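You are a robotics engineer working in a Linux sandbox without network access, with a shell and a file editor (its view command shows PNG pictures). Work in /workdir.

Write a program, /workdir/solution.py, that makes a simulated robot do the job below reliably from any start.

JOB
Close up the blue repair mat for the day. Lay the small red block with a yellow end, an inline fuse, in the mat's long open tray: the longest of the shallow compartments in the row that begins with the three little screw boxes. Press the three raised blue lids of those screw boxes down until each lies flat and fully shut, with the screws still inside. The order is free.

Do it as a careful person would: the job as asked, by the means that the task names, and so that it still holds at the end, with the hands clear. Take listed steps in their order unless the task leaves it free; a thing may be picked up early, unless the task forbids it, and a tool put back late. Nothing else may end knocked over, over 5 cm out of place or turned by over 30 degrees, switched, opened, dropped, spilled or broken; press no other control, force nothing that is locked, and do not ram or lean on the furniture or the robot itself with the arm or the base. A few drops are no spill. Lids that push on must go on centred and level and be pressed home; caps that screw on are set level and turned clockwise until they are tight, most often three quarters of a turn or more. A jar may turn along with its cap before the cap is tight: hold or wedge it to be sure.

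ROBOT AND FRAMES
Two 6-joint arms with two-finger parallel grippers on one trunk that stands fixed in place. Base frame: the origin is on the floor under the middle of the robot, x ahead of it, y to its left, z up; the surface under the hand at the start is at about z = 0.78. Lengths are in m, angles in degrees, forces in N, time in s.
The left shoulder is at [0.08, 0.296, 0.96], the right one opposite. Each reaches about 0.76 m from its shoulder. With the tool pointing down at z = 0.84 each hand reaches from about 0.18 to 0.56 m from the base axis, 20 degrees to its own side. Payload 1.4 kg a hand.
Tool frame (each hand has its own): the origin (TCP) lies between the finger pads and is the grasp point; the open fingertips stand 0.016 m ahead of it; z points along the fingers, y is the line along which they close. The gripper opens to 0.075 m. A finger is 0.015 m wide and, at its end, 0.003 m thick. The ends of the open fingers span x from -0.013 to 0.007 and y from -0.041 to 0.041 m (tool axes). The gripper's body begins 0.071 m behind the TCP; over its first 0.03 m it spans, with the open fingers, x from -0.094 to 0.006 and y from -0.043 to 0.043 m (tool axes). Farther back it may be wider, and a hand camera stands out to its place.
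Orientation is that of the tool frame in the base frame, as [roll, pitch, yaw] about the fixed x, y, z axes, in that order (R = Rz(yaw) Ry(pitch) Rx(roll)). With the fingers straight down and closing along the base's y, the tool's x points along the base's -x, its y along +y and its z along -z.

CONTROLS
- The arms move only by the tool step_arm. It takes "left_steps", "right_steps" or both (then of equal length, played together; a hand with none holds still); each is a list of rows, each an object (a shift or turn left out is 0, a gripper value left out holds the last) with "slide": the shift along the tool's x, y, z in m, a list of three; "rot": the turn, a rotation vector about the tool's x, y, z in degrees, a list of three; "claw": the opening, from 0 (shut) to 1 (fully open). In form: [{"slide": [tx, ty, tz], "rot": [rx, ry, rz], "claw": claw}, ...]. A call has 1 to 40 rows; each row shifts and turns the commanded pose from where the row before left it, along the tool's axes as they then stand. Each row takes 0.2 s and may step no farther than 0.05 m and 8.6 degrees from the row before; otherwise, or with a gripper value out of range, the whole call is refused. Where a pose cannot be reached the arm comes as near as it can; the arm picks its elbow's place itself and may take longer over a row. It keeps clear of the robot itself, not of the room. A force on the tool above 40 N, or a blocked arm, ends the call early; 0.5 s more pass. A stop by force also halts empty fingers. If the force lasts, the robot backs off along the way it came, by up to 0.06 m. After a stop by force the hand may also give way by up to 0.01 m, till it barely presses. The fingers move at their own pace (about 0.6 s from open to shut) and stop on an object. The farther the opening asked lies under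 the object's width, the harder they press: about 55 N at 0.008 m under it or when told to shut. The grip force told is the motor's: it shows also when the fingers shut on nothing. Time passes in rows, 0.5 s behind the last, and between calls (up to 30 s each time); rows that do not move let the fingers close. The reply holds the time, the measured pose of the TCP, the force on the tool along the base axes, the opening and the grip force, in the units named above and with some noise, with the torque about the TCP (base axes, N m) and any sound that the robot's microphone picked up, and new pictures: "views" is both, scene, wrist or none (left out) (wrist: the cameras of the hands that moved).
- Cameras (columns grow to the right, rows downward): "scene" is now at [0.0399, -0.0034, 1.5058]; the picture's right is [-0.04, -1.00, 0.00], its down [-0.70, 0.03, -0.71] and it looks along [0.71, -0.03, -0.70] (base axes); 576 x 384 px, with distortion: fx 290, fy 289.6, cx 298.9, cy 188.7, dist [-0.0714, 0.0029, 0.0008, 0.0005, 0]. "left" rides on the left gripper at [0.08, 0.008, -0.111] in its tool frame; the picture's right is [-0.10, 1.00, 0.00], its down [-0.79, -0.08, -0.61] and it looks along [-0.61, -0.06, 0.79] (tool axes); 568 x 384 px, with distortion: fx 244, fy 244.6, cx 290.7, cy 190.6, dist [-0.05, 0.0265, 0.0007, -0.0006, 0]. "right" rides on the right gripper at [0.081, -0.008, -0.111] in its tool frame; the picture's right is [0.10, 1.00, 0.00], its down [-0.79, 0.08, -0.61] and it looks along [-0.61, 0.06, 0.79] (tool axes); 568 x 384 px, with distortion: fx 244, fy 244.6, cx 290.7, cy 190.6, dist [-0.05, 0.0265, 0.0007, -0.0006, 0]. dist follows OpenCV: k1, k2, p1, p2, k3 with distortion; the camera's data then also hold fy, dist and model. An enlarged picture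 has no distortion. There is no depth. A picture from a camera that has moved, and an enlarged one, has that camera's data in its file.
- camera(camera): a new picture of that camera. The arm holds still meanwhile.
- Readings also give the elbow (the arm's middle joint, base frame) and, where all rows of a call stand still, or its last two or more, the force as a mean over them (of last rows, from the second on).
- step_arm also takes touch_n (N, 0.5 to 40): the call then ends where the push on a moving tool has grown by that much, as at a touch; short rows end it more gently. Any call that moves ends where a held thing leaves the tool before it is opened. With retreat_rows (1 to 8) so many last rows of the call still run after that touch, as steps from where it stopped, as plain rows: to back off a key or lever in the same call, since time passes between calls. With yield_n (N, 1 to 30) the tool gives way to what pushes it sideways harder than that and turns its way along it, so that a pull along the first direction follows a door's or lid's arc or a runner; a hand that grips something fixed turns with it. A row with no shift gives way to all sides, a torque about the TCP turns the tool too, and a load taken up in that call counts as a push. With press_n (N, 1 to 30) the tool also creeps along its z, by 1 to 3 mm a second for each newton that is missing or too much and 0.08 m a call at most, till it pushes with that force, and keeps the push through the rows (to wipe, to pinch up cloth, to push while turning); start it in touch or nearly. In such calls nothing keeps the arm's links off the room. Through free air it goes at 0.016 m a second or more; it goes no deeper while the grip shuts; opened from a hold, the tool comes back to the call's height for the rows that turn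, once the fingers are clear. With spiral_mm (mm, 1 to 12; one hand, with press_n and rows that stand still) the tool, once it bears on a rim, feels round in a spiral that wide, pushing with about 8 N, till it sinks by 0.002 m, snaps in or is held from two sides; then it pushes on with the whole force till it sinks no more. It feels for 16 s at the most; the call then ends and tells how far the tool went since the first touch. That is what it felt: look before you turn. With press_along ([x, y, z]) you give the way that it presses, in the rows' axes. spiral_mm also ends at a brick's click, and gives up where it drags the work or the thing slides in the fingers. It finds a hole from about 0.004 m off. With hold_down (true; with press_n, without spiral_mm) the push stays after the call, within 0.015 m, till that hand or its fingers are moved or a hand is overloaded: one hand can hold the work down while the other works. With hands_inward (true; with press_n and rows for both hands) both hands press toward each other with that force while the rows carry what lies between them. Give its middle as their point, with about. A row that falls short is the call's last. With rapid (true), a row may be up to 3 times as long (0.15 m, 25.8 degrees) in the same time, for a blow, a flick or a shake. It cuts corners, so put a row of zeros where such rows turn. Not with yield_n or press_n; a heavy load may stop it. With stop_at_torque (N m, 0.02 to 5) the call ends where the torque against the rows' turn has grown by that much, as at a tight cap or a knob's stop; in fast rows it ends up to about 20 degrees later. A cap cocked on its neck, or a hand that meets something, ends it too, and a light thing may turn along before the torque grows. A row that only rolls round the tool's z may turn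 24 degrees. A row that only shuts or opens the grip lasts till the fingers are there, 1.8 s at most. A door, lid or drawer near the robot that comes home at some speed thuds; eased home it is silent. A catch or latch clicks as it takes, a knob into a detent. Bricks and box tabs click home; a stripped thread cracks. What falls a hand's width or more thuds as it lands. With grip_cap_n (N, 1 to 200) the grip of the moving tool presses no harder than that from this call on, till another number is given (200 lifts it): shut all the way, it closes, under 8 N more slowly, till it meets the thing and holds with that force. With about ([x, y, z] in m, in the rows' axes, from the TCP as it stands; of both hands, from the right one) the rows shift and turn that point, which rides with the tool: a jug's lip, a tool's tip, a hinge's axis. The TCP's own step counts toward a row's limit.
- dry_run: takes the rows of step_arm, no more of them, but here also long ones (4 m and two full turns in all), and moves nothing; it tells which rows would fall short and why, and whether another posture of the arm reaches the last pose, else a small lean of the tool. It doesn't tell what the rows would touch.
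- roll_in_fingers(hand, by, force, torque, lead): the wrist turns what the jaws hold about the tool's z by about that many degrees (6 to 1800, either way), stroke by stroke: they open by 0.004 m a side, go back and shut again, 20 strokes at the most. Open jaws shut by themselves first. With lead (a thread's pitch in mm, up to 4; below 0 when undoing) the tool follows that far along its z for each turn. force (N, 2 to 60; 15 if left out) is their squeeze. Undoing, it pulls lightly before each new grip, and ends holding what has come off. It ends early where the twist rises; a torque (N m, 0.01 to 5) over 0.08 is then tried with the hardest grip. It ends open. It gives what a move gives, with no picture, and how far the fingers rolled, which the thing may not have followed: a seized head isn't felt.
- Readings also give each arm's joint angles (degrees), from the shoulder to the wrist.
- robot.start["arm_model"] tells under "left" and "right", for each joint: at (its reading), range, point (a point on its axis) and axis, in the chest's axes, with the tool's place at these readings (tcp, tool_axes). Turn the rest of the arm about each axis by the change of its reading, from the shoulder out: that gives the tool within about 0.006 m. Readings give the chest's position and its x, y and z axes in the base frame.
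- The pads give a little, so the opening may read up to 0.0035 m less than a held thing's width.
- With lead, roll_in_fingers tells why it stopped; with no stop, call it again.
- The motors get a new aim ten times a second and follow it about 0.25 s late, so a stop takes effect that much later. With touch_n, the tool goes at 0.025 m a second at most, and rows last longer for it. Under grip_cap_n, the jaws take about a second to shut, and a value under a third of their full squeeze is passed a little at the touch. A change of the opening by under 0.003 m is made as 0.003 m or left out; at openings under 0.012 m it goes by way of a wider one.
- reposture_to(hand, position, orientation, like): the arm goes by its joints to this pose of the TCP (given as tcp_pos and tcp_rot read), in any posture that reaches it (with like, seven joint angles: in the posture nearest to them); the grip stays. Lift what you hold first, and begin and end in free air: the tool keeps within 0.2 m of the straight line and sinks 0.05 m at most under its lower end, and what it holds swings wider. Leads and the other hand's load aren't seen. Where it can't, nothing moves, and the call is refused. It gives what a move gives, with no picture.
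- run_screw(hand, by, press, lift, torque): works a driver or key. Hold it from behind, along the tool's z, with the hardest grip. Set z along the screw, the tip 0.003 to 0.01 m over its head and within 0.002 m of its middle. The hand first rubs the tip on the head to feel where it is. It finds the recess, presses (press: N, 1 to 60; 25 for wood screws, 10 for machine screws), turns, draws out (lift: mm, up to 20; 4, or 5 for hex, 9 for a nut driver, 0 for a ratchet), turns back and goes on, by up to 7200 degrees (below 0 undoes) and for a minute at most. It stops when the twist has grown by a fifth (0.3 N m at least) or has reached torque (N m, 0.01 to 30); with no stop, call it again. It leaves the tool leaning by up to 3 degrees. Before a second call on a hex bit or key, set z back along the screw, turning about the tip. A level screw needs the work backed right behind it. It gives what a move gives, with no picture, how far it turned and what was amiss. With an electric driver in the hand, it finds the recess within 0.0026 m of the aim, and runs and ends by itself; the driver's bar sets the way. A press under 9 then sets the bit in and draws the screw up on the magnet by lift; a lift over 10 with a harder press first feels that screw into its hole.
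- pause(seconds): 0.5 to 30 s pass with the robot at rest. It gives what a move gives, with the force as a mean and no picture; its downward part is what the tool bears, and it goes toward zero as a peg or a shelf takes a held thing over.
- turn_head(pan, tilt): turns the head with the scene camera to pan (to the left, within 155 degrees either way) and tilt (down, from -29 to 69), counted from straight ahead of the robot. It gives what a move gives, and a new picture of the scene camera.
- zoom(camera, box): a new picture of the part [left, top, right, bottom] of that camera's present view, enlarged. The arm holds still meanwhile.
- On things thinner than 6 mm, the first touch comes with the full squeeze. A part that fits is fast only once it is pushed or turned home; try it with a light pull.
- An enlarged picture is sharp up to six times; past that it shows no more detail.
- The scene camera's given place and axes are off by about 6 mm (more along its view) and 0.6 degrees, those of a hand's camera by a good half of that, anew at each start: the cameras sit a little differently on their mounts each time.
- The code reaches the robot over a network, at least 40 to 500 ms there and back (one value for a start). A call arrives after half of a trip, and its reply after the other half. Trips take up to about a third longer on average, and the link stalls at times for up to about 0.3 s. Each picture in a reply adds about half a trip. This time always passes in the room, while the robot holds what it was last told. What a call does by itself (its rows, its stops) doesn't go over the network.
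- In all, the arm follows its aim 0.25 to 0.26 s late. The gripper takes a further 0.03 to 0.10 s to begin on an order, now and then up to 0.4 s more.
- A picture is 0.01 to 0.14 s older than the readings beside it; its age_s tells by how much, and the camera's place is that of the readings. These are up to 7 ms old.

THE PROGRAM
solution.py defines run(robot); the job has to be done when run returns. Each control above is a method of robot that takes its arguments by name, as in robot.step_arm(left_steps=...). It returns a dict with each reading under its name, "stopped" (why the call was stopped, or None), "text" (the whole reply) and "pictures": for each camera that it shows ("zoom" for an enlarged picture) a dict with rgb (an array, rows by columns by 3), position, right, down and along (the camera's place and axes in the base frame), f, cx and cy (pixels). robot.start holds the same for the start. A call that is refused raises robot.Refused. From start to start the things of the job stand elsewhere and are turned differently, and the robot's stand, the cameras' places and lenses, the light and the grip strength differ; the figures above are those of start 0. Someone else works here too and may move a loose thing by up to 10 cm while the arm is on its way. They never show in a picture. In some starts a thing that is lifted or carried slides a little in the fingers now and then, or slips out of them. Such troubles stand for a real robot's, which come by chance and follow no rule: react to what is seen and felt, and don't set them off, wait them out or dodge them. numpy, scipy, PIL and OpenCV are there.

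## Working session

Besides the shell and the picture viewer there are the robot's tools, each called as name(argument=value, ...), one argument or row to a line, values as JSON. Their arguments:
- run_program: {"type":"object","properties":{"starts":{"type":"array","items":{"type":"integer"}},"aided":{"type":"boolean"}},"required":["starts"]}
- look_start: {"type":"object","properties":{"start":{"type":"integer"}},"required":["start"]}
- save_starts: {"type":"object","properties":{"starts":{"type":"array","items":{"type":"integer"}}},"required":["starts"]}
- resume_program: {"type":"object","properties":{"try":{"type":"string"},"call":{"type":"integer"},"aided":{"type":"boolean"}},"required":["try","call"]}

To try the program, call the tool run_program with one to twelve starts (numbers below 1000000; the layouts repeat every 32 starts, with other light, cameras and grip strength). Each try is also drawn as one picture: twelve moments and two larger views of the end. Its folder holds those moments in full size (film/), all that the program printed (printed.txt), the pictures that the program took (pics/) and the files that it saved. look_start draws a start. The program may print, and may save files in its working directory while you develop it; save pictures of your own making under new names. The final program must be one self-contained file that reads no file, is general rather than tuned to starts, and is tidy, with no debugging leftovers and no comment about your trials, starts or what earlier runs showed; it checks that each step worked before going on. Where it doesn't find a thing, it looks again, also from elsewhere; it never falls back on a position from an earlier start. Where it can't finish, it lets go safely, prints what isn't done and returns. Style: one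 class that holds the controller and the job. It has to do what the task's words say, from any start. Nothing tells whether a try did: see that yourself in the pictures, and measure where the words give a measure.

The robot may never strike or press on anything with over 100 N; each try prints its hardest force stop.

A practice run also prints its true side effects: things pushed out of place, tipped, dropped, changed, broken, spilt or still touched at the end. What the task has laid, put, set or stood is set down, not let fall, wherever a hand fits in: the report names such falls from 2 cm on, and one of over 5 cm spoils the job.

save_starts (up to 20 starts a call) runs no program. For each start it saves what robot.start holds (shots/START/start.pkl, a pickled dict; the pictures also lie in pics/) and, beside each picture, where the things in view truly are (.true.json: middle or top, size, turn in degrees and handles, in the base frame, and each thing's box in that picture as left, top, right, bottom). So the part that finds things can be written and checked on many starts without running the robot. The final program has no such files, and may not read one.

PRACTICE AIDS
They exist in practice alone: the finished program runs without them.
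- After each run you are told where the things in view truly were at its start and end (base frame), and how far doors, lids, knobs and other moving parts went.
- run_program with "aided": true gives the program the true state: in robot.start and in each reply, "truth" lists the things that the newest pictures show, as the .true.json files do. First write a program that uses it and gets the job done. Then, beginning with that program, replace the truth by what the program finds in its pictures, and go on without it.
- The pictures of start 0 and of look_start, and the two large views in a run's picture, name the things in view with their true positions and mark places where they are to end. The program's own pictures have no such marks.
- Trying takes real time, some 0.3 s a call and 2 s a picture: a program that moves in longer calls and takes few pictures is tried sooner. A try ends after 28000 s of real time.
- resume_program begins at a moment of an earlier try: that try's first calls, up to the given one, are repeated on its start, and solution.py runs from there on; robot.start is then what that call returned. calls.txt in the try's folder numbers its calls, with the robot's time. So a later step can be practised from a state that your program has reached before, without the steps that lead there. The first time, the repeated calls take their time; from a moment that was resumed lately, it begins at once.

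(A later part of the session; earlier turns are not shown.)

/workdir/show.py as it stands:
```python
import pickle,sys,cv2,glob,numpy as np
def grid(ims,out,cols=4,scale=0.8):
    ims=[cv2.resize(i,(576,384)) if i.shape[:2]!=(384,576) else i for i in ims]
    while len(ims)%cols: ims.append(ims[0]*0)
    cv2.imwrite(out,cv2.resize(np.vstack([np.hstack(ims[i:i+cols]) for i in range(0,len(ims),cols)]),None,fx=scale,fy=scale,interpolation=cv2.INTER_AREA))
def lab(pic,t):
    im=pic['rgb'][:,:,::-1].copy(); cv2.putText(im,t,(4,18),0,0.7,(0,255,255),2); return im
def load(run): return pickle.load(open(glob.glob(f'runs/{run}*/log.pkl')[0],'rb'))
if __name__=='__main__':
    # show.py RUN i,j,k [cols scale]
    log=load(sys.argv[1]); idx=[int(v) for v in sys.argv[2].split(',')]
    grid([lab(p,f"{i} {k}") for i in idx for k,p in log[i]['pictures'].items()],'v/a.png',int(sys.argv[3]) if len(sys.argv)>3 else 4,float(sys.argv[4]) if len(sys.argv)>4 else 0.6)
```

run_program(
  starts=[26,0,8,2],
  aided=true,
)

```text
start 26: the program ran to its end; ended at 176 s after 128 calls; force stops 1, the hardest at 40 N; side effects: none; picture: runs/008_start26/film.png
truly, at the start (base frame, m): inline fuse middle [0.658, -0.012, 0.786], turned 116.0 degrees; long mat tray top [0.497, -0.089, 0.783], turned -90.0 degrees; first screw box lid middle [0.524, 0.178, 0.815], turned to 70.0 degrees (shut 0.0, open 150.0); second screw box lid middle [0.524, 0.138, 0.815], turned to 70.0 degrees (shut 0.0, open 150.0); third screw box lid middle [0.524, 0.097, 0.815], turned to 70.0 degrees (shut 0.0, open 150.0); propeller tray middle [0.577, -0.4, 0.789], turned -90.0 degrees; silicone repair mat middle [0.385, 0.0, 0.784], turned -90.0 degrees; anticlockwise propeller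 middle [0.698, 0.25, 0.812], turned -90.0 degrees; front right motor middle [0.701, 0.238, 0.799], turned to -0.0 degrees (shut 0.0, open 360.0); radio transmitter middle [0.649, -0.76, 0.8], turned -90.0 degrees; radio power key middle [0.649, -0.76, 0.82], slid to -0.0 (shut 0.0, open 0.002); practice board middle [0.777, -0.53, 0.789], turned -90.0 degrees
truly, at the end (base frame, m): inline fuse middle [0.497, -0.089, 0.789], turned 91.0 degrees; long mat tray top [0.497, -0.089, 0.783], turned -90.0 degrees; first screw box lid middle [0.507, 0.178, 0.79], turned to -0.0 degrees (shut 0.0, open 150.0); second screw box lid middle [0.507, 0.138, 0.79], turned to -0.0 degrees (shut 0.0, open 150.0); third screw box lid middle [0.507, 0.097, 0.79], turned to -0.0 degrees (shut 0.0, open 150.0); clockwise spare propeller middle [0.572, 0.419, 0.784], turned -40.0 degrees; propeller tray middle [0.577, -0.4, 0.789], turned -90.0 degrees; M2 x 10 screw middle [0.506, 0.103, 0.785], turned -90.0 degrees; silicone repair mat middle [0.385, 0.0, 0.784], turned -90.0 degrees
truly, parts that move: first screw box lid turns from 0 (shut) to 150 (open) degrees: 70 at the start, -0 to 70 on the way, -0 at the end; second screw box lid turns from 0 (shut) to 150 (open) degrees: 70 at the start, -0 to 70 on the way, -0 at the end; third screw box lid turns from 0 (shut) to 150 (open) degrees: 70 at the start, -0 to 70 on the way, -0 at the end; front right motor turns from 0 (shut) to 360 (open) degrees: -0 at the start, -0 to -0 on the way, -0 at the end; radio power key slides from 0 (shut) to 2 (open) mm: -0 at the start, -0 to -0 on the way, -0 at the end; front left motor turns from 0 (shut) to 360 (open) degrees: -0 at the start, -0 to -0 on the way, -0 at the end; battery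 connector turns from 0 (shut) to 82 (open) degrees: 67.1 at the start, 67.1 to 67.1 on the way, 67.1 at the end; rear left motor turns from 0 (shut) to 360 (open) degrees: -0 at the start, -0 to -0 on the way, -0 at the end
Looking again: the left hand was stopped in row 3 (left hand): the force on the tool passed its limit at 40 N (the readings are from after the stop); the commanded pose is now the measured one
Done: the lids are shut and the fuse lies in the tray.

start 0: the program ran to its end; ended at 126 s after 112 calls; force stops 0; side effects: none; picture: runs/008_start0/film.png
truly, at the start (base frame, m): inline fuse middle [0.567, 0.047, 0.786], turned 144.0 degrees; long mat tray top [0.447, -0.089, 0.783], turned -90.0 degrees; first screw box lid middle [0.474, 0.178, 0.815], turned to 70.0 degrees (shut 0.0, open 150.0); second screw box lid middle [0.474, 0.138, 0.815], turned to 70.0 degrees (shut 0.0, open 150.0); third screw box lid middle [0.474, 0.097, 0.815], turned to 70.0 degrees (shut 0.0, open 150.0); silicone repair mat middle [0.335, 0.0, 0.784], turned -90.0 degrees; clockwise spare propeller middle [0.522, 0.419, 0.784], turned -40.0 degrees; anticlockwise propeller middle [0.648, 0.25, 0.812], turned -90.0 degrees; front right motor middle [0.651, 0.238, 0.799], turned to -0.0 degrees (shut 0.0, open 360.0); clockwise propeller middle [0.661, 0.068, 0.812], turned -90.0 degrees; front left motor middle [0.654, 0.059, 0.799], turned to -0.0 degrees (shut 0.0, open 360.0); spare nut middle [0.597, 0.526, 0.786], turned -90.0 degrees
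truly, at the end (base frame, m): inline fuse middle [0.445, -0.09, 0.789], turned 91.0 degrees; long mat tray top [0.447, -0.089, 0.783], turned -90.0 degrees; first screw box lid middle [0.457, 0.178, 0.79], turned to -0.0 degrees (shut 0.0, open 150.0); second screw box lid middle [0.457, 0.138, 0.79], turned to -0.0 degrees (shut 0.0, open 150.0); third screw box lid middle [0.457, 0.097, 0.79], turned to -0.0 degrees (shut 0.0, open 150.0); clockwise spare propeller middle [0.522, 0.419, 0.784], turned -40.0 degrees; propeller tray middle [0.527, -0.4, 0.789], turned -90.0 degrees; anticlockwise propeller middle [0.648, 0.25, 0.812], turned -90.0 degrees; nut tray middle [0.617, 0.55, 0.789], turned -90.0 degrees; front right motor middle [0.651, 0.238, 0.799], turned to -0.0 degrees (shut 0.0, open 360.0); silicone repair mat middle [0.335, 0.0, 0.784], turned -90.0 degrees
truly, parts that move: first screw box lid turns from 0 (shut) to 150 (open) degrees: 70 at the start, -0 to 70 on the way, -0 at the end; second screw box lid turns from 0 (shut) to 150 (open) degrees: 70 at the start, -0 to 70 on the way, -0 at the end; third screw box lid turns from 0 (shut) to 150 (open) degrees: 70 at the start, -0 to 70 on the way, -0 at the end; front right motor turns from 0 (shut) to 360 (open) degrees: -0 at the start, -0 to -0 on the way, -0 at the end; front left motor turns from 0 (shut) to 360 (open) degrees: -0 at the start, -0 to -0 on the way, -0 at the end; rear left motor turns from 0 (shut) to 360 (open) degrees: -0 at the start, -0 to -0 on the way, -0 at the end; battery connector turns from 0 (shut) to 82 (open) degrees: 67.1 at the start, 67.1 to 67.1 on the way, 67.1 at the end; rear right motor turns from 0 (shut) to 360 (open) degrees: -0 at the start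, -0 to -0 on the way, -0 at the end
Done: the lids are shut and the fuse lies in the tray.

start 8: the program ran to its end; ended at 127 s after 113 calls; force stops 0; side effects: none; picture: runs/008_start8/film.png
truly, at the start (base frame, m): inline fuse middle [0.509, -0.335, 0.786], turned -95.0 degrees; long mat tray top [0.447, -0.189, 0.783], turned -90.0 degrees; first screw box lid middle [0.474, 0.078, 0.815], turned to 70.0 degrees (shut 0.0, open 150.0); second screw box lid middle [0.474, 0.038, 0.815], turned to 70.0 degrees (shut 0.0, open 150.0); third screw box lid middle [0.474, -0.003, 0.815], turned to 70.0 degrees (shut 0.0, open 150.0); clockwise spare propeller middle [0.522, 0.319, 0.784], turned -40.0 degrees; silicone repair mat middle [0.335, -0.1, 0.784], turned -90.0 degrees; propeller nut middle [0.651, 0.138, 0.818], turned -90.0 degrees; anticlockwise propeller middle [0.648, 0.15, 0.812], turned -90.0 degrees; front right motor middle [0.651, 0.138, 0.799], turned to -0.0 degrees (shut 0.0, open 360.0); propeller tray middle [0.527, -0.5, 0.789], turned -90.0 degrees; propeller nut middle [0.654, -0.041, 0.818], turned -90.0 degrees; clockwise propeller middle [0.661, -0.032, 0.812], turned -90.0 degrees; spare nut middle [0.597, 0.426, 0.786], turned -90.0 degrees; front left motor middle [0.654, -0.041, 0.799], turned to -0.0 degrees (shut 0.0, open 360.0); battery connector middle [0.73, 0.086, 0.832], turned to 67.1 degrees (shut 0.0, open 82.0)
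truly, at the end (base frame, m): inline fuse middle [0.445, -0.185, 0.789], turned -90.0 degrees; long mat tray top [0.447, -0.189, 0.783], turned -90.0 degrees; first screw box lid middle [0.457, 0.078, 0.79], turned to -0.0 degrees (shut 0.0, open 150.0); second screw box lid middle [0.457, 0.038, 0.79], turned to -0.0 degrees (shut 0.0, open 150.0); third screw box lid middle [0.457, -0.003, 0.79], turned to -0.0 degrees (shut 0.0, open 150.0); clockwise spare propeller middle [0.522, 0.319, 0.784], turned -40.0 degrees; propeller tray middle [0.527, -0.5, 0.789], turned -90.0 degrees; nut tray middle [0.617, 0.45, 0.789], turned -90.0 degrees; silicone repair mat middle [0.335, -0.1, 0.784], turned -90.0 degrees
truly, parts that move: first screw box lid turns from 0 (shut) to 150 (open) degrees: 70 at the start, -0 to 70 on the way, -0 at the end; second screw box lid turns from 0 (shut) to 150 (open) degrees: 70 at the start, -0 to 70 on the way, -0 at the end; third screw box lid turns from 0 (shut) to 150 (open) degrees: 70 at the start, -0 to 70 on the way, -0 at the end; front right motor turns from 0 (shut) to 360 (open) degrees: -0 at the start, -0 to -0 on the way, -0 at the end; front left motor turns from 0 (shut) to 360 (open) degrees: -0 at the start, -0 to -0 on the way, -0 at the end; battery connector turns from 0 (shut) to 82 (open) degrees: 67.1 at the start, 67.1 to 67.1 on the way, 67.1 at the end; rear left motor turns from 0 (shut) to 360 (open) degrees: -0 at the start, -0 to -0 on the way, -0 at the end; temperature dial turns from 0 (shut) to 270 (open) degrees: 0 at the start, 0 to 0 on the way, 0 at the end
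Done: the lids are shut and the fuse lies in the tray.

start 2: the program ran to its end; ended at 236 s after 162 calls; force stops 1, the hardest at 40 N; side effects: none; picture: runs/008_start2/film.png
truly, at the start (base frame, m): inline fuse middle [0.597, -0.073, 0.786], turned -39.0 degrees; long mat tray top [0.497, -0.189, 0.783], turned -90.0 degrees; first screw box lid middle [0.524, 0.078, 0.815], turned to 70.0 degrees (shut 0.0, open 150.0); second screw box lid middle [0.524, 0.038, 0.815], turned to 70.0 degrees (shut 0.0, open 150.0); third screw box lid middle [0.524, -0.003, 0.815], turned to 70.0 degrees (shut 0.0, open 150.0); silicone repair mat middle [0.385, -0.1, 0.784], turned -90.0 degrees; clockwise spare propeller middle [0.572, 0.319, 0.784], turned -40.0 degrees; propeller nut middle [0.701, 0.138, 0.818], turned -90.0 degrees; anticlockwise propeller middle [0.698, 0.15, 0.812], turned -90.0 degrees; front right motor middle [0.701, 0.138, 0.799], turned to -0.0 degrees (shut 0.0, open 360.0); propeller nut middle [0.704, -0.041, 0.818], turned -90.0 degrees; clockwise propeller middle [0.711, -0.032, 0.812], turned -90.0 degrees; front left motor middle [0.704, -0.041, 0.799], turned to -0.0 degrees (shut 0.0, open 360.0); propeller tray middle [0.577, -0.5, 0.789], turned -90.0 degrees; standoff middle [0.667, 0.449, 0.784], turned -90.0 degrees; nut tray middle [0.667, 0.45, 0.789], turned -90.0 degrees
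truly, at the end (base frame, m): inline fuse middle [0.498, -0.192, 0.789], turned -89.0 degrees; long mat tray top [0.497, -0.189, 0.783], turned -90.0 degrees; first screw box lid middle [0.507, 0.078, 0.79], turned to -0.0 degrees (shut 0.0, open 150.0); second screw box lid middle [0.507, 0.038, 0.79], turned to -0.0 degrees (shut 0.0, open 150.0); third screw box lid middle [0.507, -0.003, 0.79], turned to -0.0 degrees (shut 0.0, open 150.0); clockwise spare propeller middle [0.572, 0.319, 0.784], turned -40.0 degrees; propeller tray middle [0.577, -0.5, 0.789], turned -90.0 degrees; silicone repair mat middle [0.385, -0.1, 0.784], turned -90.0 degrees; nut tray middle [0.667, 0.45, 0.789], turned -90.0 degrees
truly, parts that move: first screw box lid turns from 0 (shut) to 150 (open) degrees: 70 at the start, -0 to 70 on the way, -0 at the end; second screw box lid turns from 0 (shut) to 150 (open) degrees: 70 at the start, -0 to 70 on the way, -0 at the end; third screw box lid turns from 0 (shut) to 150 (open) degrees: 70 at the start, -0 to 70 on the way, -0 at the end; front right motor turns from 0 (shut) to 360 (open) degrees: -0 at the start, -0 to -0 on the way, -0 at the end; front left motor turns from 0 (shut) to 360 (open) degrees: -0 at the start, -0 to -0 on the way, -0 at the end; battery connector turns from 0 (shut) to 82 (open) degrees: 67.1 at the start, 67.1 to 67.1 on the way, 67.1 at the end; rear left motor turns from 0 (shut) to 360 (open) degrees: -0 at the start, -0 to -0 on the way, -0 at the end
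Looking again: the left hand was stopped in row 3 (left hand): the force on the tool passed its limit at 40 N (the readings are from after the stop); the commanded pose is now the measured one
Looking again: the mat isn't where it was
Looking again: the fuse has moved
Done: the lids are shut and the fuse lies in the tray.
```

```bash
cd /workdir && cut -c1-210 runs/008_start2/dbg.txt
```

```text
[1]    move l t 2.1 at [299.9 382.9 966.5   0.2  -0.8   0.5] err [-0.1  2.9 -3.5] F [0.5, 0.4, -1.8] gap 0.075  
[2]    move r t 4.8 at [ 278.3 -460.3  971.    -0.3    0.3   -0.7] err [-1.7 -0.3  1. ] F [-4.4, 4.6, -3.0] gap 0.075  
[4] mat True [ 389.2 -101.5  789.     0.1    0.     0. ] [0.385, -0.1, 0.784]
[5] lids [(17.2, 0.87), (17.2, 0.87), (17.2, 0.85)] set()
[6] fuse scene [602.1 -74.7 786.5 -39.    0.2   0.2] 1604 in mat [213.   26.3] ([0.597, -0.073, 0.786], -39.0, 0)
[6] stance ('left', 30)
[7]    move l t 11.6 at [408.1  -4.8 889.7  -0.3   0.8  -1. ] err [-0.8 -3.3 10.7] F [-9.8, 7.7, -3.2] gap 0.075  
[8] calib left [-2.2 -1.4  0.8]
[10] locate left True [ 3.5  0.9  0.7  2.5 -0.3  2.2]
[11]    move l t 16.7 at [540.5  77.3 862.4   0.4  29.    0.6] err [-3.9  0.5 -8.6] F [6.4, -4.2, 1.0] gap 0.0  [70.0, 70.0, 70.0]
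[13] locate left True [-0.8 -1.4 -0.2  1.8  0.1  2.1]
[14]    move l t 20.4 at [545.4  75.2 851.    0.3  31.3  -0.4] err [ 2.1 -1.7 12. ] F [-5.1, 1.5, 1.4] gap 0.0  [70.0, 70.0, 70.0]
[15]    move l t 22.6 at [502.9  80.9 807.8  -0.5  28.3   1. ] err [ -1.1   4.2 -11.6] F [3.8, -2.5, -0.4] gap 0.0  [14.7, 70.0, 70.0]
[16]    move l t 23.9 at [498.5  76.7 809.2   0.1  30.2   0.1] err [-0.3 -0.1  0.2] F [3.7, -1.1, -1.1] gap 0.0  [14.7, 70.0, 70.0]
[18] locate left True [ 0.7  2.6 -1.5  1.4  1.   2.5]
[19]    move l t 27.6 at [500.6  75.6 805.2   0.6  30.6  -0.7] err [ 1.9 -1.2  6.2] F [4.9, -2.3, -0.2] gap 0.0  [10.7, 70.0, 70.0]
[20]    move l t 29.1 at [501.1  75.6 802.8   0.6  30.9  -0.6] err [ 2.3 -1.1  5.6] F [-3.9, 2.1, 1.4] gap 0.0  [10.7, 70.0, 70.0]
[21]    move l t 30.5 at [500.1  76.2 797.    0.2  30.4  -0.2] err [ 1.3 -0.6  2.1] F [-4.1, 2.1, 2.0] gap 0.0  [4.0, 69.9, 69.9]
[22]    move l t 32.0 at [500.1  76.3 796.2  -0.   30.3   0.1] err [ 1.4 -0.4  7.2] F [-2.2, 0.8, 5.7] gap 0.0  [3.6, 69.9, 69.9]
[23]    move l t 33.5 at [500.1  75.9 795.3  -0.   30.5   0.3] err [ 1.4 -0.9  7.1] F [-3.4, 2.1, 8.8] gap 0.0  [2.9, 69.9, 69.9]
[24]    move l t 34.9 at [500.6  77.6 794.5   0.3  30.4   0.1] err [1.8 0.8 7.2] F [-5.9, 2.9, 10.8] gap 0.0  [2.6, 69.9, 69.9]
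[26]    move l t 38.4 at [498.4  78.5 869.1  -0.2  29.8   0.6] err [ -2.3   1.8 -10.9] F [0.4, 0.3, -2.4] gap 0.0  [-0.0, 69.8, 69.8]
[27]    move l t 39.5 at [500.8  76.5 879.6  -0.1  30.6   0.3] err [ 0.1 -0.2 -0.4] F [-2.1, 1.1, -2.2] gap 0.0  [-0.0, 69.8, 69.8]
[28]    move l t 42.6 at [300.8 376.5 969.5   0.4   0.4  -0.6] err [ 0.8 -3.5 -0.5] F [-2.1, -0.9, -2.9] gap 0.0  [-0.0, 69.8, 69.8]
[30] mat True [ 389.2 -101.5  789.     0.1    0.     0. ] [0.385, -0.1, 0.784]
[31] lids [(0.0, 0.19), (17.2, 0.87), (17.2, 0.85)] set()
[32] fuse scene [602.2 -74.7 786.5 -39.1  -0.1   0.2] 1350 in mat [213.   26.3] ([0.597, -0.073, 0.786], -39.0, 0)
[32] stance ('left', 28)
[33]    move l t 49.2 at [408.3   0.6 889.5   0.    0.8  -0.9] err [-0.7  2.  10.5] F [-9.2, 7.4, -2.0] gap 0.0748  
[35] locate left True [4.3 1.2 0.7 2.4 0.1 2.1]
[36]    move l t 53.6 at [542.6  37.1 857.4  -0.2  26.7   1. ] err [ -2.    0.2 -13.5] F [0.0, -1.0, -0.1] gap 0.0  [-0.0, 69.8, 69.8]
[38] locate left True [ 0.4 -1.2 -1.6  1.7  0.5  1.9]
[39]    move l t 57.3 at [542.4  34.9 842.1  -0.1  28.   -0.1] err [-1.1 -1.9  3.2] F [1.7, -2.2, -0.8] gap 0.0  [-0.0, 69.8, 69.8]
[40]    move l t 59.3 at [506.7  41.1 816.2  -0.4  27.9   0.3] err [ 2.5  4.3 -3.2] F [9.2, -3.8, -0.2] gap 0.0  [-0.0, 30.6, 69.8]
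[41]    move l t 60.6 at [498.8  35.8 808.6   0.4  28.   -0.2] err [-0.1 -1.  -0.4] F [8.3, -5.6, -0.5] gap 0.0  [-0.0, 17.8, 69.8]
[43] locate left True [ 1.8  2.7 -2.4  1.3  1.3  2.3]
[44]    move l t 64.3 at [501.   36.3 804.9   0.5  28.7  -0.2] err [ 2.1 -0.4  5.9] F [3.6, -2.7, -0.1] gap 0.0  [-0.0, 11.3, 69.8]
[45]    move l t 65.8 at [500.3  35.8 801.8   0.5  28.9  -0.3] err [ 1.4 -1.   4.9] F [-3.9, 3.3, 1.4] gap 0.0  [-0.0, 11.1, 69.8]
[46]    move l t 67.2 at [499.8  36.  797.3   0.1  28.5  -0. ] err [ 0.9 -0.7  3.4] F [-1.1, 0.3, 1.7] gap 0.0  [-0.0, 5.0, 69.8]
[47]    move l t 68.7 at [499.5  36.7 795.7   0.1  28.4  -0. ] err [ 0.6 -0.   6.4] F [-1.6, 2.1, 4.2] gap 0.0  [-0.0, 3.6, 69.8]
[48]    move l t 70.1 at [499.8  36.9 794.9   0.2  28.3  -0. ] err [0.9 0.2 7.3] F [-1.9, 1.2, 6.4] gap 0.0  [-0.0, 3.1, 69.7]
[49]    move l t 71.6 at [500.1  37.4 794.    0.   28.2   0.1] err [1.2 0.7 7.1] F [-7.7, 5.1, 9.1] gap 0.0  [-0.0, 2.7, 69.7]
[50]    move l t 73.0 at [500.5  36.1 791.8  -0.1  28.3  -0. ] err [ 1.6 -0.7  5.8] F [-4.3, 1.1, 11.6] gap 0.0 ['heard: click'] [-0.0, -0.0, 69.7]
[51]    move l t 74.9 at [493.6  39.4 817.6  -0.7  25.7   1.2] err [ -6.9   3.3 -43.4] F [2.5, -1.4, -1.9] gap 0.0  [-0.0, -0.0, 69.7]
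[52]    move l t 76.3 at [500.2  34.9 860.2  -0.1  27.9  -0.3] err [-0.3 -1.2 -0.8] F [0.1, 0.9, -2.8] gap 0.0  [-0.0, -0.0, 69.7]
[53]    move l t 77.9 at [548.   -4.  887.8   0.6  29.2  -1.4] err [ 3.3  0.1 16.8] F [-11.6, 9.7, -2.9] gap 0.0  [-0.0, -0.0, 69.7]
[55] locate left False [ 1.8  2.7 -2.4  1.3  1.3  2.3]
[56]    move l t 84.0 at [295.8 375.3 966.4   0.3  -1.    0.6] err [-4.2 -4.7 -3.6] F [-2.6, 0.4, -3.2] gap 0.0  [-0.0, -0.0, 69.7]
[58] mat True [ 389.3 -101.5  789.     0.1    0.     0. ] [0.385, -0.1, 0.784]
[59] lids [(0.0, 0.19), (0.0, 0.23), (16.8, 0.86)] {1}
[60] fuse scene [602.  -74.7 786.5 -39.1   0.2  -0. ] 1330 in mat [212.8  26.3] ([0.597, -0.073, 0.786], -39.0, 0)
[60] stance ('left', 28)
[61]    move l t 90.7 at [409.6  -0.8 887.8   0.    0.8  -0.4] err [0.6 0.7 8.8] F [-10.5, 8.1, -2.6] gap 0.075  
[63] locate left True [ 4.2  1.1  1.1  2.5 -0.   2.1]
[64]    move l t 95.1 at [542.8  -5.8 872.4   0.   28.1  -0.2] err [-2.  -1.7  1.4] F [-7.7, 4.2, -0.4] gap 0.0  [-0.0, -0.0, 69.7]
[66] locate left True [ 0.7 -1.1 -1.5  1.6  0.7  1.8]
[67]    move l t 99.0 at [544.   -3.9 838.    0.1  27.9   0.4] err [ 0.3  0.2 -1. ] F [2.5, -1.8, 1.2] gap 0.0  [-0.0, -0.0, 69.7]
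[68]    move l t 101.1 at [504.7   0.6 806.4  -0.6  26.8   1.2] err [  0.3   4.8 -13. ] F [4.6, -4.1, -0.5] gap 0.0  [-0.0, -0.0, 15.7]
[69]    move l t 102.3 at [499.9  -2.4 809.5   0.1  27.8   0.2] err [0.9 1.8 0.5] F [4.7, -3.8, -0.5] gap 0.0  [-0.0, -0.0, 15.7]
[71] locate left True [ 2.1  3.1 -3.   1.4  1.3  2.3]
[72]    move l t 106.0 at [501.3  -6.5 805.8   0.8  28.6  -0.7] err [ 2.2 -2.3  6.8] F [3.2, -1.3, 0.6] gap 0.0  [-0.0, -0.0, 15.7]
[73]    move l t 107.5 at [499.2  -5.4 800.9   0.5  28.7  -0.4] err [ 0.1 -1.2  3.1] F [1.8, -0.6, 0.5] gap 0.0  [-0.0, -0.0, 7.0]
[74]    move l t 109.0 at [499.   -4.3 797.2   0.2  28.3   0. ] err [-0.1 -0.1  4.3] F [-2.1, 0.3, 1.0] gap 0.0  [-0.0, -0.0, 5.0]
[75]    move l t 110.4 at [499.2  -4.4 795.6   0.1  28.3   0. ] err [ 0.1 -0.1  6.4] F [-1.6, 1.1, 3.5] gap 0.0  [-0.0, -0.0, 3.7]
[76]    move l t 111.9 at [499.9  -3.5 794.8  -0.1  28.2   0. ] err [0.8 0.7 7.2] F [-3.0, 2.4, 6.3] gap 0.0  [-0.0, -0.0, 3.3]
[77]    move l t 113.6 at [499.8  -5.3 792.   -0.1  28.5  -0.1] err [ 0.8 -1.1  5.2] F [-8.8, 6.2, 7.7] gap 0.0 ['heard: click'] [-0.0, -0.0, -0.0]
[78]    move l t 115.5 at [495.8  -1.6 823.9  -1.   26.2   1.8] err [ -4.    3.7 -37. ] F [-0.2, 0.0, -2.3] gap 0.0  [-0.0, -0.0, -0.0]
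[79]    move l t 117.0 at [500.9  -6.7 862.9   0.4  28.5  -0.6] err [ 1.1 -1.4  2. ] F [7.2, -5.4, -0.7] gap 0.0  [-0.0, -0.0, -0.0]
[80]    move l t 118.2 at [500.8  -5.7 878.8   0.5  28.5  -0.6] err [-0.1  1.  -1.2] F [0.0, -0.3, -2.2] gap 0.0  [-0.0, -0.0, -0.0]
[81]    move l t 121.7 at [297.2 378.3 969.6   0.1   0.3  -0.9] err [-2.8 -1.7 -0.4] F [0.6, -0.7, 0.4] gap 0.0  [-0.0, -0.0, -0.0]
[83] mat True [ 389.3 -101.6  789.     0.1    0.     0. ] [0.385, -0.1, 0.784]
[84] lids [(0.0, 0.18), (0.0, 0.22), (0.0, 0.19)] {1, 2}
[85] fuse scene [602.1 -74.7 786.5 -39.2  -0.1   0.1] 1334 in mat [212.9  26.5] ([0.597, -0.073, 0.786], -39.0, 0)
[85] plan {'hand': 'right', 'angles': array([50.8, 36. ,  0. ]), 'turn': 90.0, 'lay_yaw': 0.131, 'size': 0.053, 'gap': 0.075}
[86]    move r t 128.3 at [ 407.9 -170.9  879.7    0.1    0.3    0.4] err [-1.6  0.7  0.7] F [-8.2, -2.7, -1.5] gap 0.075  
[87] calib right [ 4.2 -1.1 -7.5]
[89] locate right True [ 6.4 -5.2  2.4 -1.   2.5  1. ]
[89] plan {'hand': 'right', 'angles': array([50.8, 36. ,  0. ]), 'turn': 90.0, 'lay_yaw': 0.131, 'size': 0.053, 'gap': 0.075}
[90]    move r t 134.9 at [500.1 -71.2 861.7  51.   35.9  -0.4] err [0.8 1.5 2.7] F [-0.6, 1.8, 0.3] gap 0.075  
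[92] locate right True [ 4.7 -8.5 -2.8 -2.3  3.1  0.6]
[93]    move r t 139.0 at [602.6 -72.4 844.   51.   36.3  -0.3] err [-1.4  0.   0.4] F [-10.5, -2.9, -0.8] gap 0.075  
[96] fuse hand [600.5 -77.2 790.2 -39.4   1.1  -0.6] ([0.597, -0.073, 0.786], -39.0, 0)
[97]    move r t 143.8 at [603.4 -75.1 813.9  50.5  35.6   0.3] err [ 1.1 -0.2  2.4] F [-5.4, -1.0, 2.5] gap 0.075  
[100] fuse hand [ 583.6 -137.6  791.3  -41.7    1.1   -0.5] ([0.579, -0.133, 0.786], -42.0, 0)
[101]    move r t 149.1 at [600.6 -76.9 859.8  49.8  34.    1.3] err [ -2.8  -1.7 -20.2] F [-5.9, -1.6, -3.7] gap 0.075  
[102]    move r t 150.3 at [603.9 -75.8 879.4  50.7  35.8   0.1] err [ 0.4 -0.7 -0.6] F [0.9, 1.7, -3.8] gap 0.075  
[103]    move r t 154.2 at [ 281.7 -457.7  973.7   -0.1    1.3    0.5] err [1.7 2.3 3.7] F [-2.9, 3.2, -2.5] gap 0.075  
[105] mat True [ 389.3 -101.7  789.     0.1    0.     0. ] [0.385, -0.1, 0.784]
[106] lids [(0.0, 0.18), (0.0, 0.21), (0.0, 0.19)] {1, 2}
[107] fuse scene [ 584.1 -135.   786.5  -41.1    0.4    0. ] 354 in mat [194.7 -33.8] ([0.579, -0.133, 0.786], -42.0, 0)
[107] plan {'hand': 'right', 'angles': array([-41.1,  14. ,   4. ]), 'turn': 0.0, 'lay_yaw': -89.859, 'size': 0.02, 'gap': 0.046}
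[108]    move r t 160.9 at [ 407.2 -174.   882.4    0.5   -0.1    0.5] err [-2.2 -2.3  3.4] F [-7.3, -2.1, -1.9] gap 0.075  
[110] locate right True [ 7.4 -3.2  0.9 -1.8  2.8  0.5]
[110] plan {'hand': 'right', 'angles': array([130.9,  -4. ,   0. ]), 'turn': 172.0, 'lay_yaw': 90.141, 'size': 0.02, 'gap': 0.046}
[111]    move r t 168.4 at [ 498.5 -135.6  848.5  130.3   -3.5    1.4] err [ -0.8  -2.8 -10.5] F [6.2, 3.4, -0.7] gap 0.046  
[113] locate right True [ 6.6 -7.4 -0.  -1.5  0.6  1.2]
[114]    move r t 172.3 at [ 585.  -129.8  853.9  131.1   -5.2   -2.5] err [ 3.7  2.8 13.5] F [-10.7, -4.9, -0.9] gap 0.046  
[117] fuse hand [ 584.9 -135.9  787.2  -41.9   -0.1    0.2] ([0.579, -0.133, 0.786], -42.0, 0)
[118]    move r t 177.3 at [ 579.1 -133.7  801.6  131.    -3.9    1.3] err [-3.  -0.2 -6.8] F [8.3, 4.3, -0.3] gap 0.046  
[121] fuse hand [ 583.9 -136.2  787.5  -41.8    0.     0.2] ([0.579, -0.133, 0.786], -42.0, 0)
[122]    move r t 181.8 at [ 582.3 -132.2  800.7  130.4   -4.    -0.1] err [1.1 1.6 2.3] F [10.0, 4.6, -0.3] gap 0.046  
[125] fuse hand [ 583.4 -136.2  787.5  -41.9   -0.2    0.3] ([0.579, -0.133, 0.786], -42.0, 0)
[126]    move r t 186.6 at [ 580.2 -134.   793.   130.3   -3.9    0.2] err [-0.5 -0.2 -1.4] F [7.9, 4.1, -0.9] gap 0.046  
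[127]    move r t 188.0 at [ 580.4 -134.1  786.3  129.8   -3.9   -0.3] err [-0.3 -0.3 -0.7] F [7.8, 3.8, -0.7] gap 0.046  
[128]    move r t 189.5 at [ 582.4 -133.4  784.5  129.9   -4.    -0.7] err [1.7 0.5 4.2] F [6.1, 2.8, -0.4] gap 0.046  
[129]    move r t 190.8 at [ 583.1 -132.7  787.8  130.    -4.3   -0.9] err [2.4 1.1 8.4] F [-4.5, -1.3, 0.1] gap 0.046  
[130]    move r t 192.3 at [ 580.9 -134.2  781.9  130.    -4.1   -0.3] err [ 0.2 -0.3  0.1] F [-2.0, -0.9, 1.6] gap 0.046  
[130] touch_down 0.5
[131] gap 0 0.0192 60.1 ([0.579, -0.133, 0.787], -50.0, 0)
[132]    move r t 195.2 at [ 581.7 -133.4  811.9  130.1   -4.1   -0.3] err [ 0.8  0.6 -0.5] F [-12.1, -5.4, -1.7] gap 0.0192  
[133]    move r t 197.3 at [ 497.4 -190.2  804.2   90.8   -4.9    1.7] err [-4.2 -1.2 -9.8] F [10.0, 5.1, -1.7] gap 0.0192  
[135] locate right True [ 5.5 -5.9  1.1 -0.9  0.5  1.2]
[138] held [   3.4    0.4   11.7    0.1    2.6 -179.7] [-0.3  0.4 -0.  -0.   6.6  0.1] ([0.492, -0.19, 0.809], -89.0, 2)
[139]    move r t 203.6 at [ 500.7 -188.7  807.7   90.3   -3.8    0.2] err [-1.2  0.6 -0.3] F [-2.3, -1.4, -2.6] gap 0.0192  
[141] locate right True [ 5.2 -5.6  1.6 -0.8  0.4  1. ]
[144] held [   3.5    0.3   11.5   -0.     2.8 -179.8] [ 0.1 -0.1 -0.1 -0.1  0.1 -0.1] ([0.497, -0.19, 0.812], -89.0, 1)
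[145]    move r t 210.4 at [ 504.5 -188.4  808.3   89.9   -3.5   -0.8] err [2.7 0.8 5.7] F [3.2, 2.1, 0.9] gap 0.019  
[146]    move r t 211.9 at [ 504.3 -188.8  806.9   89.8   -3.5   -0.8] err [2.5 0.4 4.6] F [4.6, 1.1, 0.7] gap 0.019  
[147]    move r t 213.5 at [ 501.4 -189.5  802.5   90.    -4.4   -0.1] err [-0.4 -0.2  1.6] F [-7.1, -4.7, 0.8] gap 0.019  
[148]    move r t 215.0 at [ 501.6 -188.7  797.5   90.2   -4.1    0.1] err [-0.2  0.6  1. ] F [0.8, 0.1, 1.3] gap 0.019  
[149]    move r t 216.5 at [ 501.5 -190.3  791.    90.    -4.    -0. ] err [-0.3 -1.1 -0.5] F [-1.7, -0.2, 1.9] gap 0.019  
[150]    move r t 217.9 at [ 502.1 -188.9  785.8   90.1   -4.    -0. ] err [0.3 0.3 0.8] F [-3.8, -1.7, 2.9] gap 0.019  
[151]    move r t 219.2 at [ 502.2 -189.4  785.2   90.    -4.    -0.1] err [ 0.4 -0.2  5.4] F [-2.3, -1.6, 5.0] gap 0.019  
[152]    move r t 220.4 at [ 502.4 -189.3  784.9   90.    -4.    -0.1] err [ 0.6 -0.1  5.1] F [0.6, 0.8, 5.7] gap 0.019  
[153]    move r t 221.7 at [ 502.6 -189.5  784.7   90.    -4.1   -0.1] err [ 0.8 -0.2  4.9] F [-1.8, 0.9, 8.5] gap 0.019  
[153] touch_down 2.9
[154] gap 0.032 0.032 0.2 ([0.498, -0.192, 0.789], -89.0, 0)
[155]    move r t 225.3 at [ 496.7 -191.7  788.6   90.2   -4.7    1.3] err [ -5.9  -2.6 -27.4] F [-2.9, -0.5, -2.5] gap 0.032  
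[156]    move r t 226.6 at [ 501.6 -189.3  811.5   90.2   -4.4    0.6] err [-1.  -0.2 -4.5] F [-0.2, -0.1, -3.7] gap 0.032  
[157]    move r t 228.6 at [ 502.9 -188.4  882.6   90.2   -4.2    0.2] err [1.3 1.  2.6] F [9.0, 3.5, 0.4] gap 0.032  
[158]    move r t 232.2 at [ 279.3 -461.5  966.7    0.6    0.     0.5] err [-0.7 -1.5 -3.3] F [-1.0, 1.1, -2.1] gap 0.032  
[160] mat True [ 389.3 -101.5  789.     0.1    0.     0. ] [0.385, -0.1, 0.784]
[161] lids [(0.0, 0.18), (0.0, 0.21), (0.0, 0.17)] {1, 2}
[162] fuse scene [ 502.7 -194.4  789.4  -88.6    0.9   -0.2] 0 in mat [113.2 -93.2] ([0.498, -0.192, 0.789], -89.0, 0)
```

```bash
cd /workdir && grep -h -B1 "click\|passed" runs/008_start{26,0,8}/dbg.txt | cut -c1-170; grep -h "lids\|calib" runs/008_start{26,0,8}/dbg.txt; grep -n -B9 -A3 "lids .*0.0" runs/008_start26/dbg.txt | head -30 | cut -c1-170
```

```text
[48]    move l t 66.3 at [497.7 127.7 793.5  -0.5  16.3  -0.1] err [ 0.9 -0.7  7.1] F [-0.6, 0.5, 7.9] gap 0.0  [-0.0, 2.5, 69.7]
[49]    move l t 67.8 at [498.1 127.9 791.4  -0.5  16.4  -0.1] err [ 1.4 -0.5  5.9] F [-3.9, 1.4, 8.6] gap 0.0 ['heard: click'] [-0.0, -0.0, 69.7]
--
[63]    move l t 87.6 at [497.   87.2 794.7  -0.4  16.2   0. ] err [ 0.6 -0.2  6.2] F [-1.7, -0.4, 3.3] gap 0.0  [-0.0, -0.0, 3.6]
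[64]    move l t 89.0 at [498.   87.3 791.6  -0.2  16.3  -0.2] err [ 1.6 -0.1  4.9] F [-5.3, 2.1, 7.0] gap 0.0 ['heard: click'] [-0.0, -0.0, -0.0]
--
[23]    move l t 26.3 at [436.4 175.9 793.9   0.2  12.    0.1] err [0.  0.1 7. ] F [-5.3, 1.6, 10.3] gap 0.0  [2.7, 69.9, 69.9]
[24]    move l t 27.5 at [436.9 175.9 791.7   0.2  12.    0.1] err [0.5 0.1 5.8] F [-1.9, 0.4, 14.4] gap 0.0 ['heard: click'] [-0.0, 69.9, 69.9]
--
[37]    move l t 42.8 at [437.8 135.4 795.2   0.3  12.5  -0.2] err [ 1.2 -0.4  4. ] F [-3.7, 1.3, 2.8] gap 0.0  [-0.0, 3.6, 69.8]
[38]    move l t 44.0 at [437.3 135.8 792.3   0.3  12.2  -0.1] err [0.8 0.  5.1] F [-4.2, 2.2, 6.3] gap 0.0 ['heard: click'] [-0.0, -0.0, 69.8]
--
[52]    move l t 60.1 at [437.9  94.8 793.9   0.3  12.4  -0.1] err [ 1.3 -0.   7. ] F [-3.5, 1.7, 5.7] gap 0.0  [-0.0, -0.0, 2.6]
[53]    move l t 61.5 at [437.9  93.8 791.4   0.1  12.4   0. ] err [ 1.3 -1.   5.5] F [-7.9, 4.1, 7.9] gap 0.0 ['heard: click'] [-0.0, -0.0, -0.0]
--
[21]    move l t 23.6 at [440.3  72.9 795.4   0.   19.9   0. ] err [-0.5 -0.2  6.8] F [-2.6, 2.1, 5.1] gap 0.0  [2.7, 69.9, 69.9]
[22]    move l t 24.8 at [441.3  73.1 793.    0.   19.9   0. ] err [0.5 0.  5.6] F [-3.1, 1.6, 9.2] gap 0.0 ['heard: click'] [-0.0, 69.9, 69.9]
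--
[37]    move l t 42.1 at [441.5  33.3 794.5   0.2  20.    0.1] err [0.5 0.2 6.7] F [-1.7, 1.4, 7.7] gap 0.0  [-0.0, 3.0, 69.8]
[38]    move l t 43.3 at [442.   32.7 792.2   0.2  20.1   0. ] err [ 1.  -0.4  5.7] F [-2.9, 1.7, 9.7] gap 0.0 ['heard: click'] [-0.0, -0.0, 69.8]
--
[52]    move l t 59.7 at [441.1  -8.7 795.8   0.2  20.1  -0.1] err [ 0.  -0.8  7.4] F [0.5, 0.4, 4.4] gap 0.0  [-0.0, -0.0, 3.6]
[53]    move l t 61.0 at [442.2  -8.8 792.7   0.3  20.3  -0.2] err [ 1.1 -0.9  4.9] F [0.0, -1.2, 7.6] gap 0.0 ['heard: click'] [-0.0, -0.0, -0.0]
[5] lids [(16.0, 0.88), (16.0, 0.95), (16.0, 1.02)] set()
[8] calib left [-2.1 -0.3  2.3]
[31] lids [(0.0, 0.23), (16.0, 0.94), (16.0, 1.07)] set()
[71] lids [(0.0, 0.25), (0.0, 0.29), (0.0, 0.27)] {1, 2}
[74] calib right [-5.6 -0.1  9.1]
[127] lids [(0.0, 0.26), (0.0, 0.25), (0.0, 0.27)] {1, 2}
[5] lids [(12.0, 0.95), (12.0, 0.79), (12.0, 0.87)] set()
[8] calib left [-2.9  1.5 -2.1]
[60] lids [(0.0, 0.19), (0.0, 0.19), (0.0, 0.18)] {0, 1, 2}
[111] lids [(0.0, 0.19), (0.0, 0.19), (0.0, 0.19)] {0, 1, 2}
[4] lids [(12.0, 1.09), (12.0, 1.12), (12.0, 0.89)] set()
[7] calib left [ 0.2 -3.   1.8]
[60] lids [(0.0, 0.23), (0.0, 0.26), (0.0, 0.26)] {0, 1, 2}
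[63] calib right [-4.1  1.7  0.4]
[112] lids [(0.0, 0.23), (0.0, 0.26), (0.0, 0.28)] {0, 1, 2}
17-[20]    move l t 26.2 at [498.3 167.8 802.1  -0.5  18.6  -0. ] err [ 1.1 -0.6  1.9] F [2.9, 1.1, 0.6] gap 0.0  [11.2, 70.0, 70.0]
18-[21]    move l t 27.6 at [496.9 168.1 795.8  -0.5  18.1  -0. ] err [-0.3 -0.3  1.8] F [-6.0, 1.7, 2.4] gap 0.0  [4.0, 69.9, 69.9]
19-[22]    move l t 29.1 at [497.  168.6 795.1  -0.4  18.1  -0. ] err [-0.2  0.2  7.3] F [-1.9, 0.5, 5.9] gap 0.0  [3.6, 69.9, 69.9]
20-[23]    move l t 30.5 at [497.3 168.7 794.4  -0.4  18.1  -0. ] err [0.1 0.3 7.3] F [-2.8, 0.3, 8.7] gap 0.0  [3.2, 69.9, 69.9]
21-[24]    move l t 31.9 at [497.1 167.9 793.7  -0.7  18.1   0.2] err [-0.1 -0.6  7.3] F [-2.8, 0.6, 12.4] gap 0.0  [2.9, 69.9, 69.9]
22-[26]    move l t 35.5 at [495.4 169.9 867.2  -0.6  17.1   0.4] err [ -2.3   0.5 -12.8] F [-0.7, -0.1, -2.4] gap 0.0  [-0.0, 69.8, 69.8]
23-[27]    move l t 36.6 at [498.7 169.6 880.4  -0.5  17.7   0.2] err [1.  0.2 0.4] F [-0.5, 0.4, -2.3] gap 0.0  [-0.0, 69.8, 69.8]
24-[28]    move l t 39.2 at [300.4 379.1 972.7  -0.1   0.9  -0.2] err [ 0.4 -0.9  2.7] F [-3.6, -0.4, -2.5] gap 0.0  [-0.0, 69.8, 69.8]
25-[30] mat True [385.6  -8.7 789.   -0.4   0.    0. ] [0.385, 0.0, 0.784]
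26:[31] lids [(0.0, 0.23), (16.0, 0.94), (16.0, 1.07)] set()
27-[32] fuse scene [658.3 -23.6 786.5 115.8  -1.    0.2] 2384 in mat [272.8 -12.7] ([0.658, -0.012, 0.786], 116.0, 0)
28-[32] stance ('left', 16)
29-[33]    move l t 45.3 at [406.4  91.2 884.2  -0.5   0.5  -0.6] err [-0.   0.1  5.2] F [-8.1, 3.8, -1.3] gap 0.0748  
--
52-[61]    move l t 84.7 at [497.1  87.  801.8  -0.4  16.4  -0.1] err [ 0.7 -0.4  1.7] F [-5.9, 3.0, 1.2] gap 0.0  [-0.0, -0.0, 11.1]
53-[62]    move l t 86.1 at [497.1  87.3 796.5  -0.4  16.2   0. ] err [ 0.7 -0.1  2.7] F [-0.5, -0.2, 1.1] gap 0.0  [-0.0, -0.0, 5.4]
54-[63]    move l t 87.6 at [497.   87.2 794.7  -0.4  16.2   0. ] err [ 0.6 -0.2  6.2] F [-1.7, -0.4, 3.3] gap 0.0  [-0.0, -0.0, 3.6]
55-[64]    move l t 89.0 at [498.   87.3 791.6  -0.2  16.3  -0.2] err [ 1.6 -0.1  4.9] F [-5.3, 2.1, 7.0] gap 0.0 ['heard: click'] [-0.0, -0.0, -0.0]
56-[65]    move l t 90.9 at [493.7  89.  833.7  -0.7  14.2   0.8] err [ -4.3   1.7 -27.2] F [3.4, -2.0, -2.6] gap 0.0  [-0.0, -0.0, -0.0]
57-[66]    move l t 92.1 at [497.8  87.7 860.8  -0.1  16.   -0.5] err [-0.2  0.4 -0.2] F [5.3, -3.7, -0.9] gap 0.0  [-0.0, -0.0, -0.0]
58-[67]    move l t 93.6 at [497.5  87.  879.   -0.2  16.1  -0.4] err [-0.3 -0.8 -1. ] F [-4.9, 2.0, -3.1] gap 0.0  [-0.0, -0.0, -0.0]
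59-[68]    move l t 96.7 at [299.5 380.7 970.7   0.4   0.6  -0.3] err [-0.5  0.7  0.7] F [2.3, -0.5, -0.1] gap 0.0  [-0.0, -0.0, -0.0]
60-[70] mat True [385.7  -8.8 789.   -0.4   0.    0. ] [0.385, 0.0, 0.784]
61:[71] lids [(0.0, 0.25), (0.0, 0.29), (0.0, 0.27)] {1, 2}
62-[72] fuse scene [658.1 -23.6 786.5 115.6  -0.8   0.2] 2331 in mat [272.5 -12.7] ([0.658, -0.012, 0.786], 116.0, 0)
63-[72] plan {'hand': 'right', 'angles': array([25.6, 42. ,  0. ]), 'turn': 270.0, 'lay_yaw': -0.446, 'size': 0.053, 'gap': 0.067}
64-[73]    move r t 103.5 at [404.4 -78.2 882.8  -0.2  -0.    0.6] err [-0.7  0.7  3.8] F [-8.4, -4.6, -1.6] gap 0.075  
--
96-[118]    move r t 162.0 at [ 501.1 -101.   786.9   -0.3   44.7    0.1] err [ 2.3 -0.1  5.5] F [-6.3, -2.7, 8.0] gap 0.0523  
97-[119]    move r t 163.2 at [ 501.  -100.3  786.7   -0.3   44.8   -0. ] err [2.2 0.6 5.2] F [-7.0, -3.8, 9.1] gap 0.0523  
```

```bash
cd /workdir && python3 -c "
from show import *
for r in ('008_start2/','008_start26'):
  l=load(r[:-1] if r[-1]=='/' else r) if r[-1]!='/' else pickle.load(open('runs/008_start2/log.pkl','rb'))
  for i in (24,25): print('\n'.join(x for x in l[i]['text'].split('\n') if not x.startswith(('right','chest','head')))); print()
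"; sed -i "s#glob.glob(f'runs/{run}\*/log.pkl')\[0\]#(glob.glob(f'runs/{run}/log.pkl')+glob.glob(f'runs/{run}*/log.pkl'))[0]#" show.py; python3 show.py 008_start2 13,18,38,55,66,71,92,95 4 0.65
```

```text
time: 34.9
left_tcp_pos: [0.4915, 0.0756, 0.8096]
left_tcp_rot: [-178.5, 31.5, 178.6]
left_force: [-5.9, 2.9, 10.8]
left_torque: [-0.01, 0.02, -0.05]
left_finger_gap: 0.0
left_finger_force: 40.8
left_joint angles: [29.8, 39.0, 0.0, 94.8, 17.2, 103.0, 24.5]
left_elbow: [0.2219, 0.2081, 1.165]
left joints allow a turn about the tool's z of: [150.0, -90.0]

time: 36.4
left_tcp_pos: [0.4916, 0.0747, 0.8098]
left_tcp_rot: [-178.6, 31.8, 178.4]
left_force: [1.4, -1.2, -0.6]
left_torque: [0.07, 0.05, -0.02]
left_finger_gap: 0.0
left_finger_force: 40.5
left_joint angles: [30.0, 39.0, 0.0, 94.9, 17.0, 103.2, 24.5]
left_elbow: [0.221, 0.2071, 1.1652]
left joints allow a turn about the tool's z of: [150.0, -90.0]
heard: click
stops so far: 1, the hardest at 40 N
stopped in row 3 (left hand): the force on the tool passed its limit at 40 N (the readings are from after the stop); the commanded pose is now the measured one

time: 31.9
left_tcp_pos: [0.4934, 0.1745, 0.8096]
left_tcp_rot: [-178.7, 19.4, -179.9]
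left_force: [-2.8, 0.6, 12.4]
left_torque: [0.02, 0.21, 0.04]
left_finger_gap: 0.0
left_finger_force: 42.8
left_joint angles: [16.2, 39.4, 0.0, 91.1, 30.5, 94.0, 15.3]
left_elbow: [0.2399, 0.2481, 1.164]
left joints allow a turn about the tool's z of: [140.0, -100.0]

time: 33.5
left_tcp_pos: [0.494, 0.176, 0.8107]
left_tcp_rot: [-178.7, 19.2, -179.8]
left_force: [1.4, -0.4, 0.7]
left_torque: [0.0, 0.04, -0.02]
left_finger_gap: 0.0
left_finger_force: 0.0
left_joint angles: [15.9, 39.4, 0.0, 90.6, 31.0, 94.0, 15.3]
left_elbow: [0.2399, 0.2481, 1.164]
left joints allow a turn about the tool's z of: [140.0, -100.0]
heard: click
stops so far: 1, the hardest at 40 N
stopped in row 3 (left hand): the force on the tool passed its limit at 40 N (the readings are from after the stop); the commanded pose is now the measured one
```

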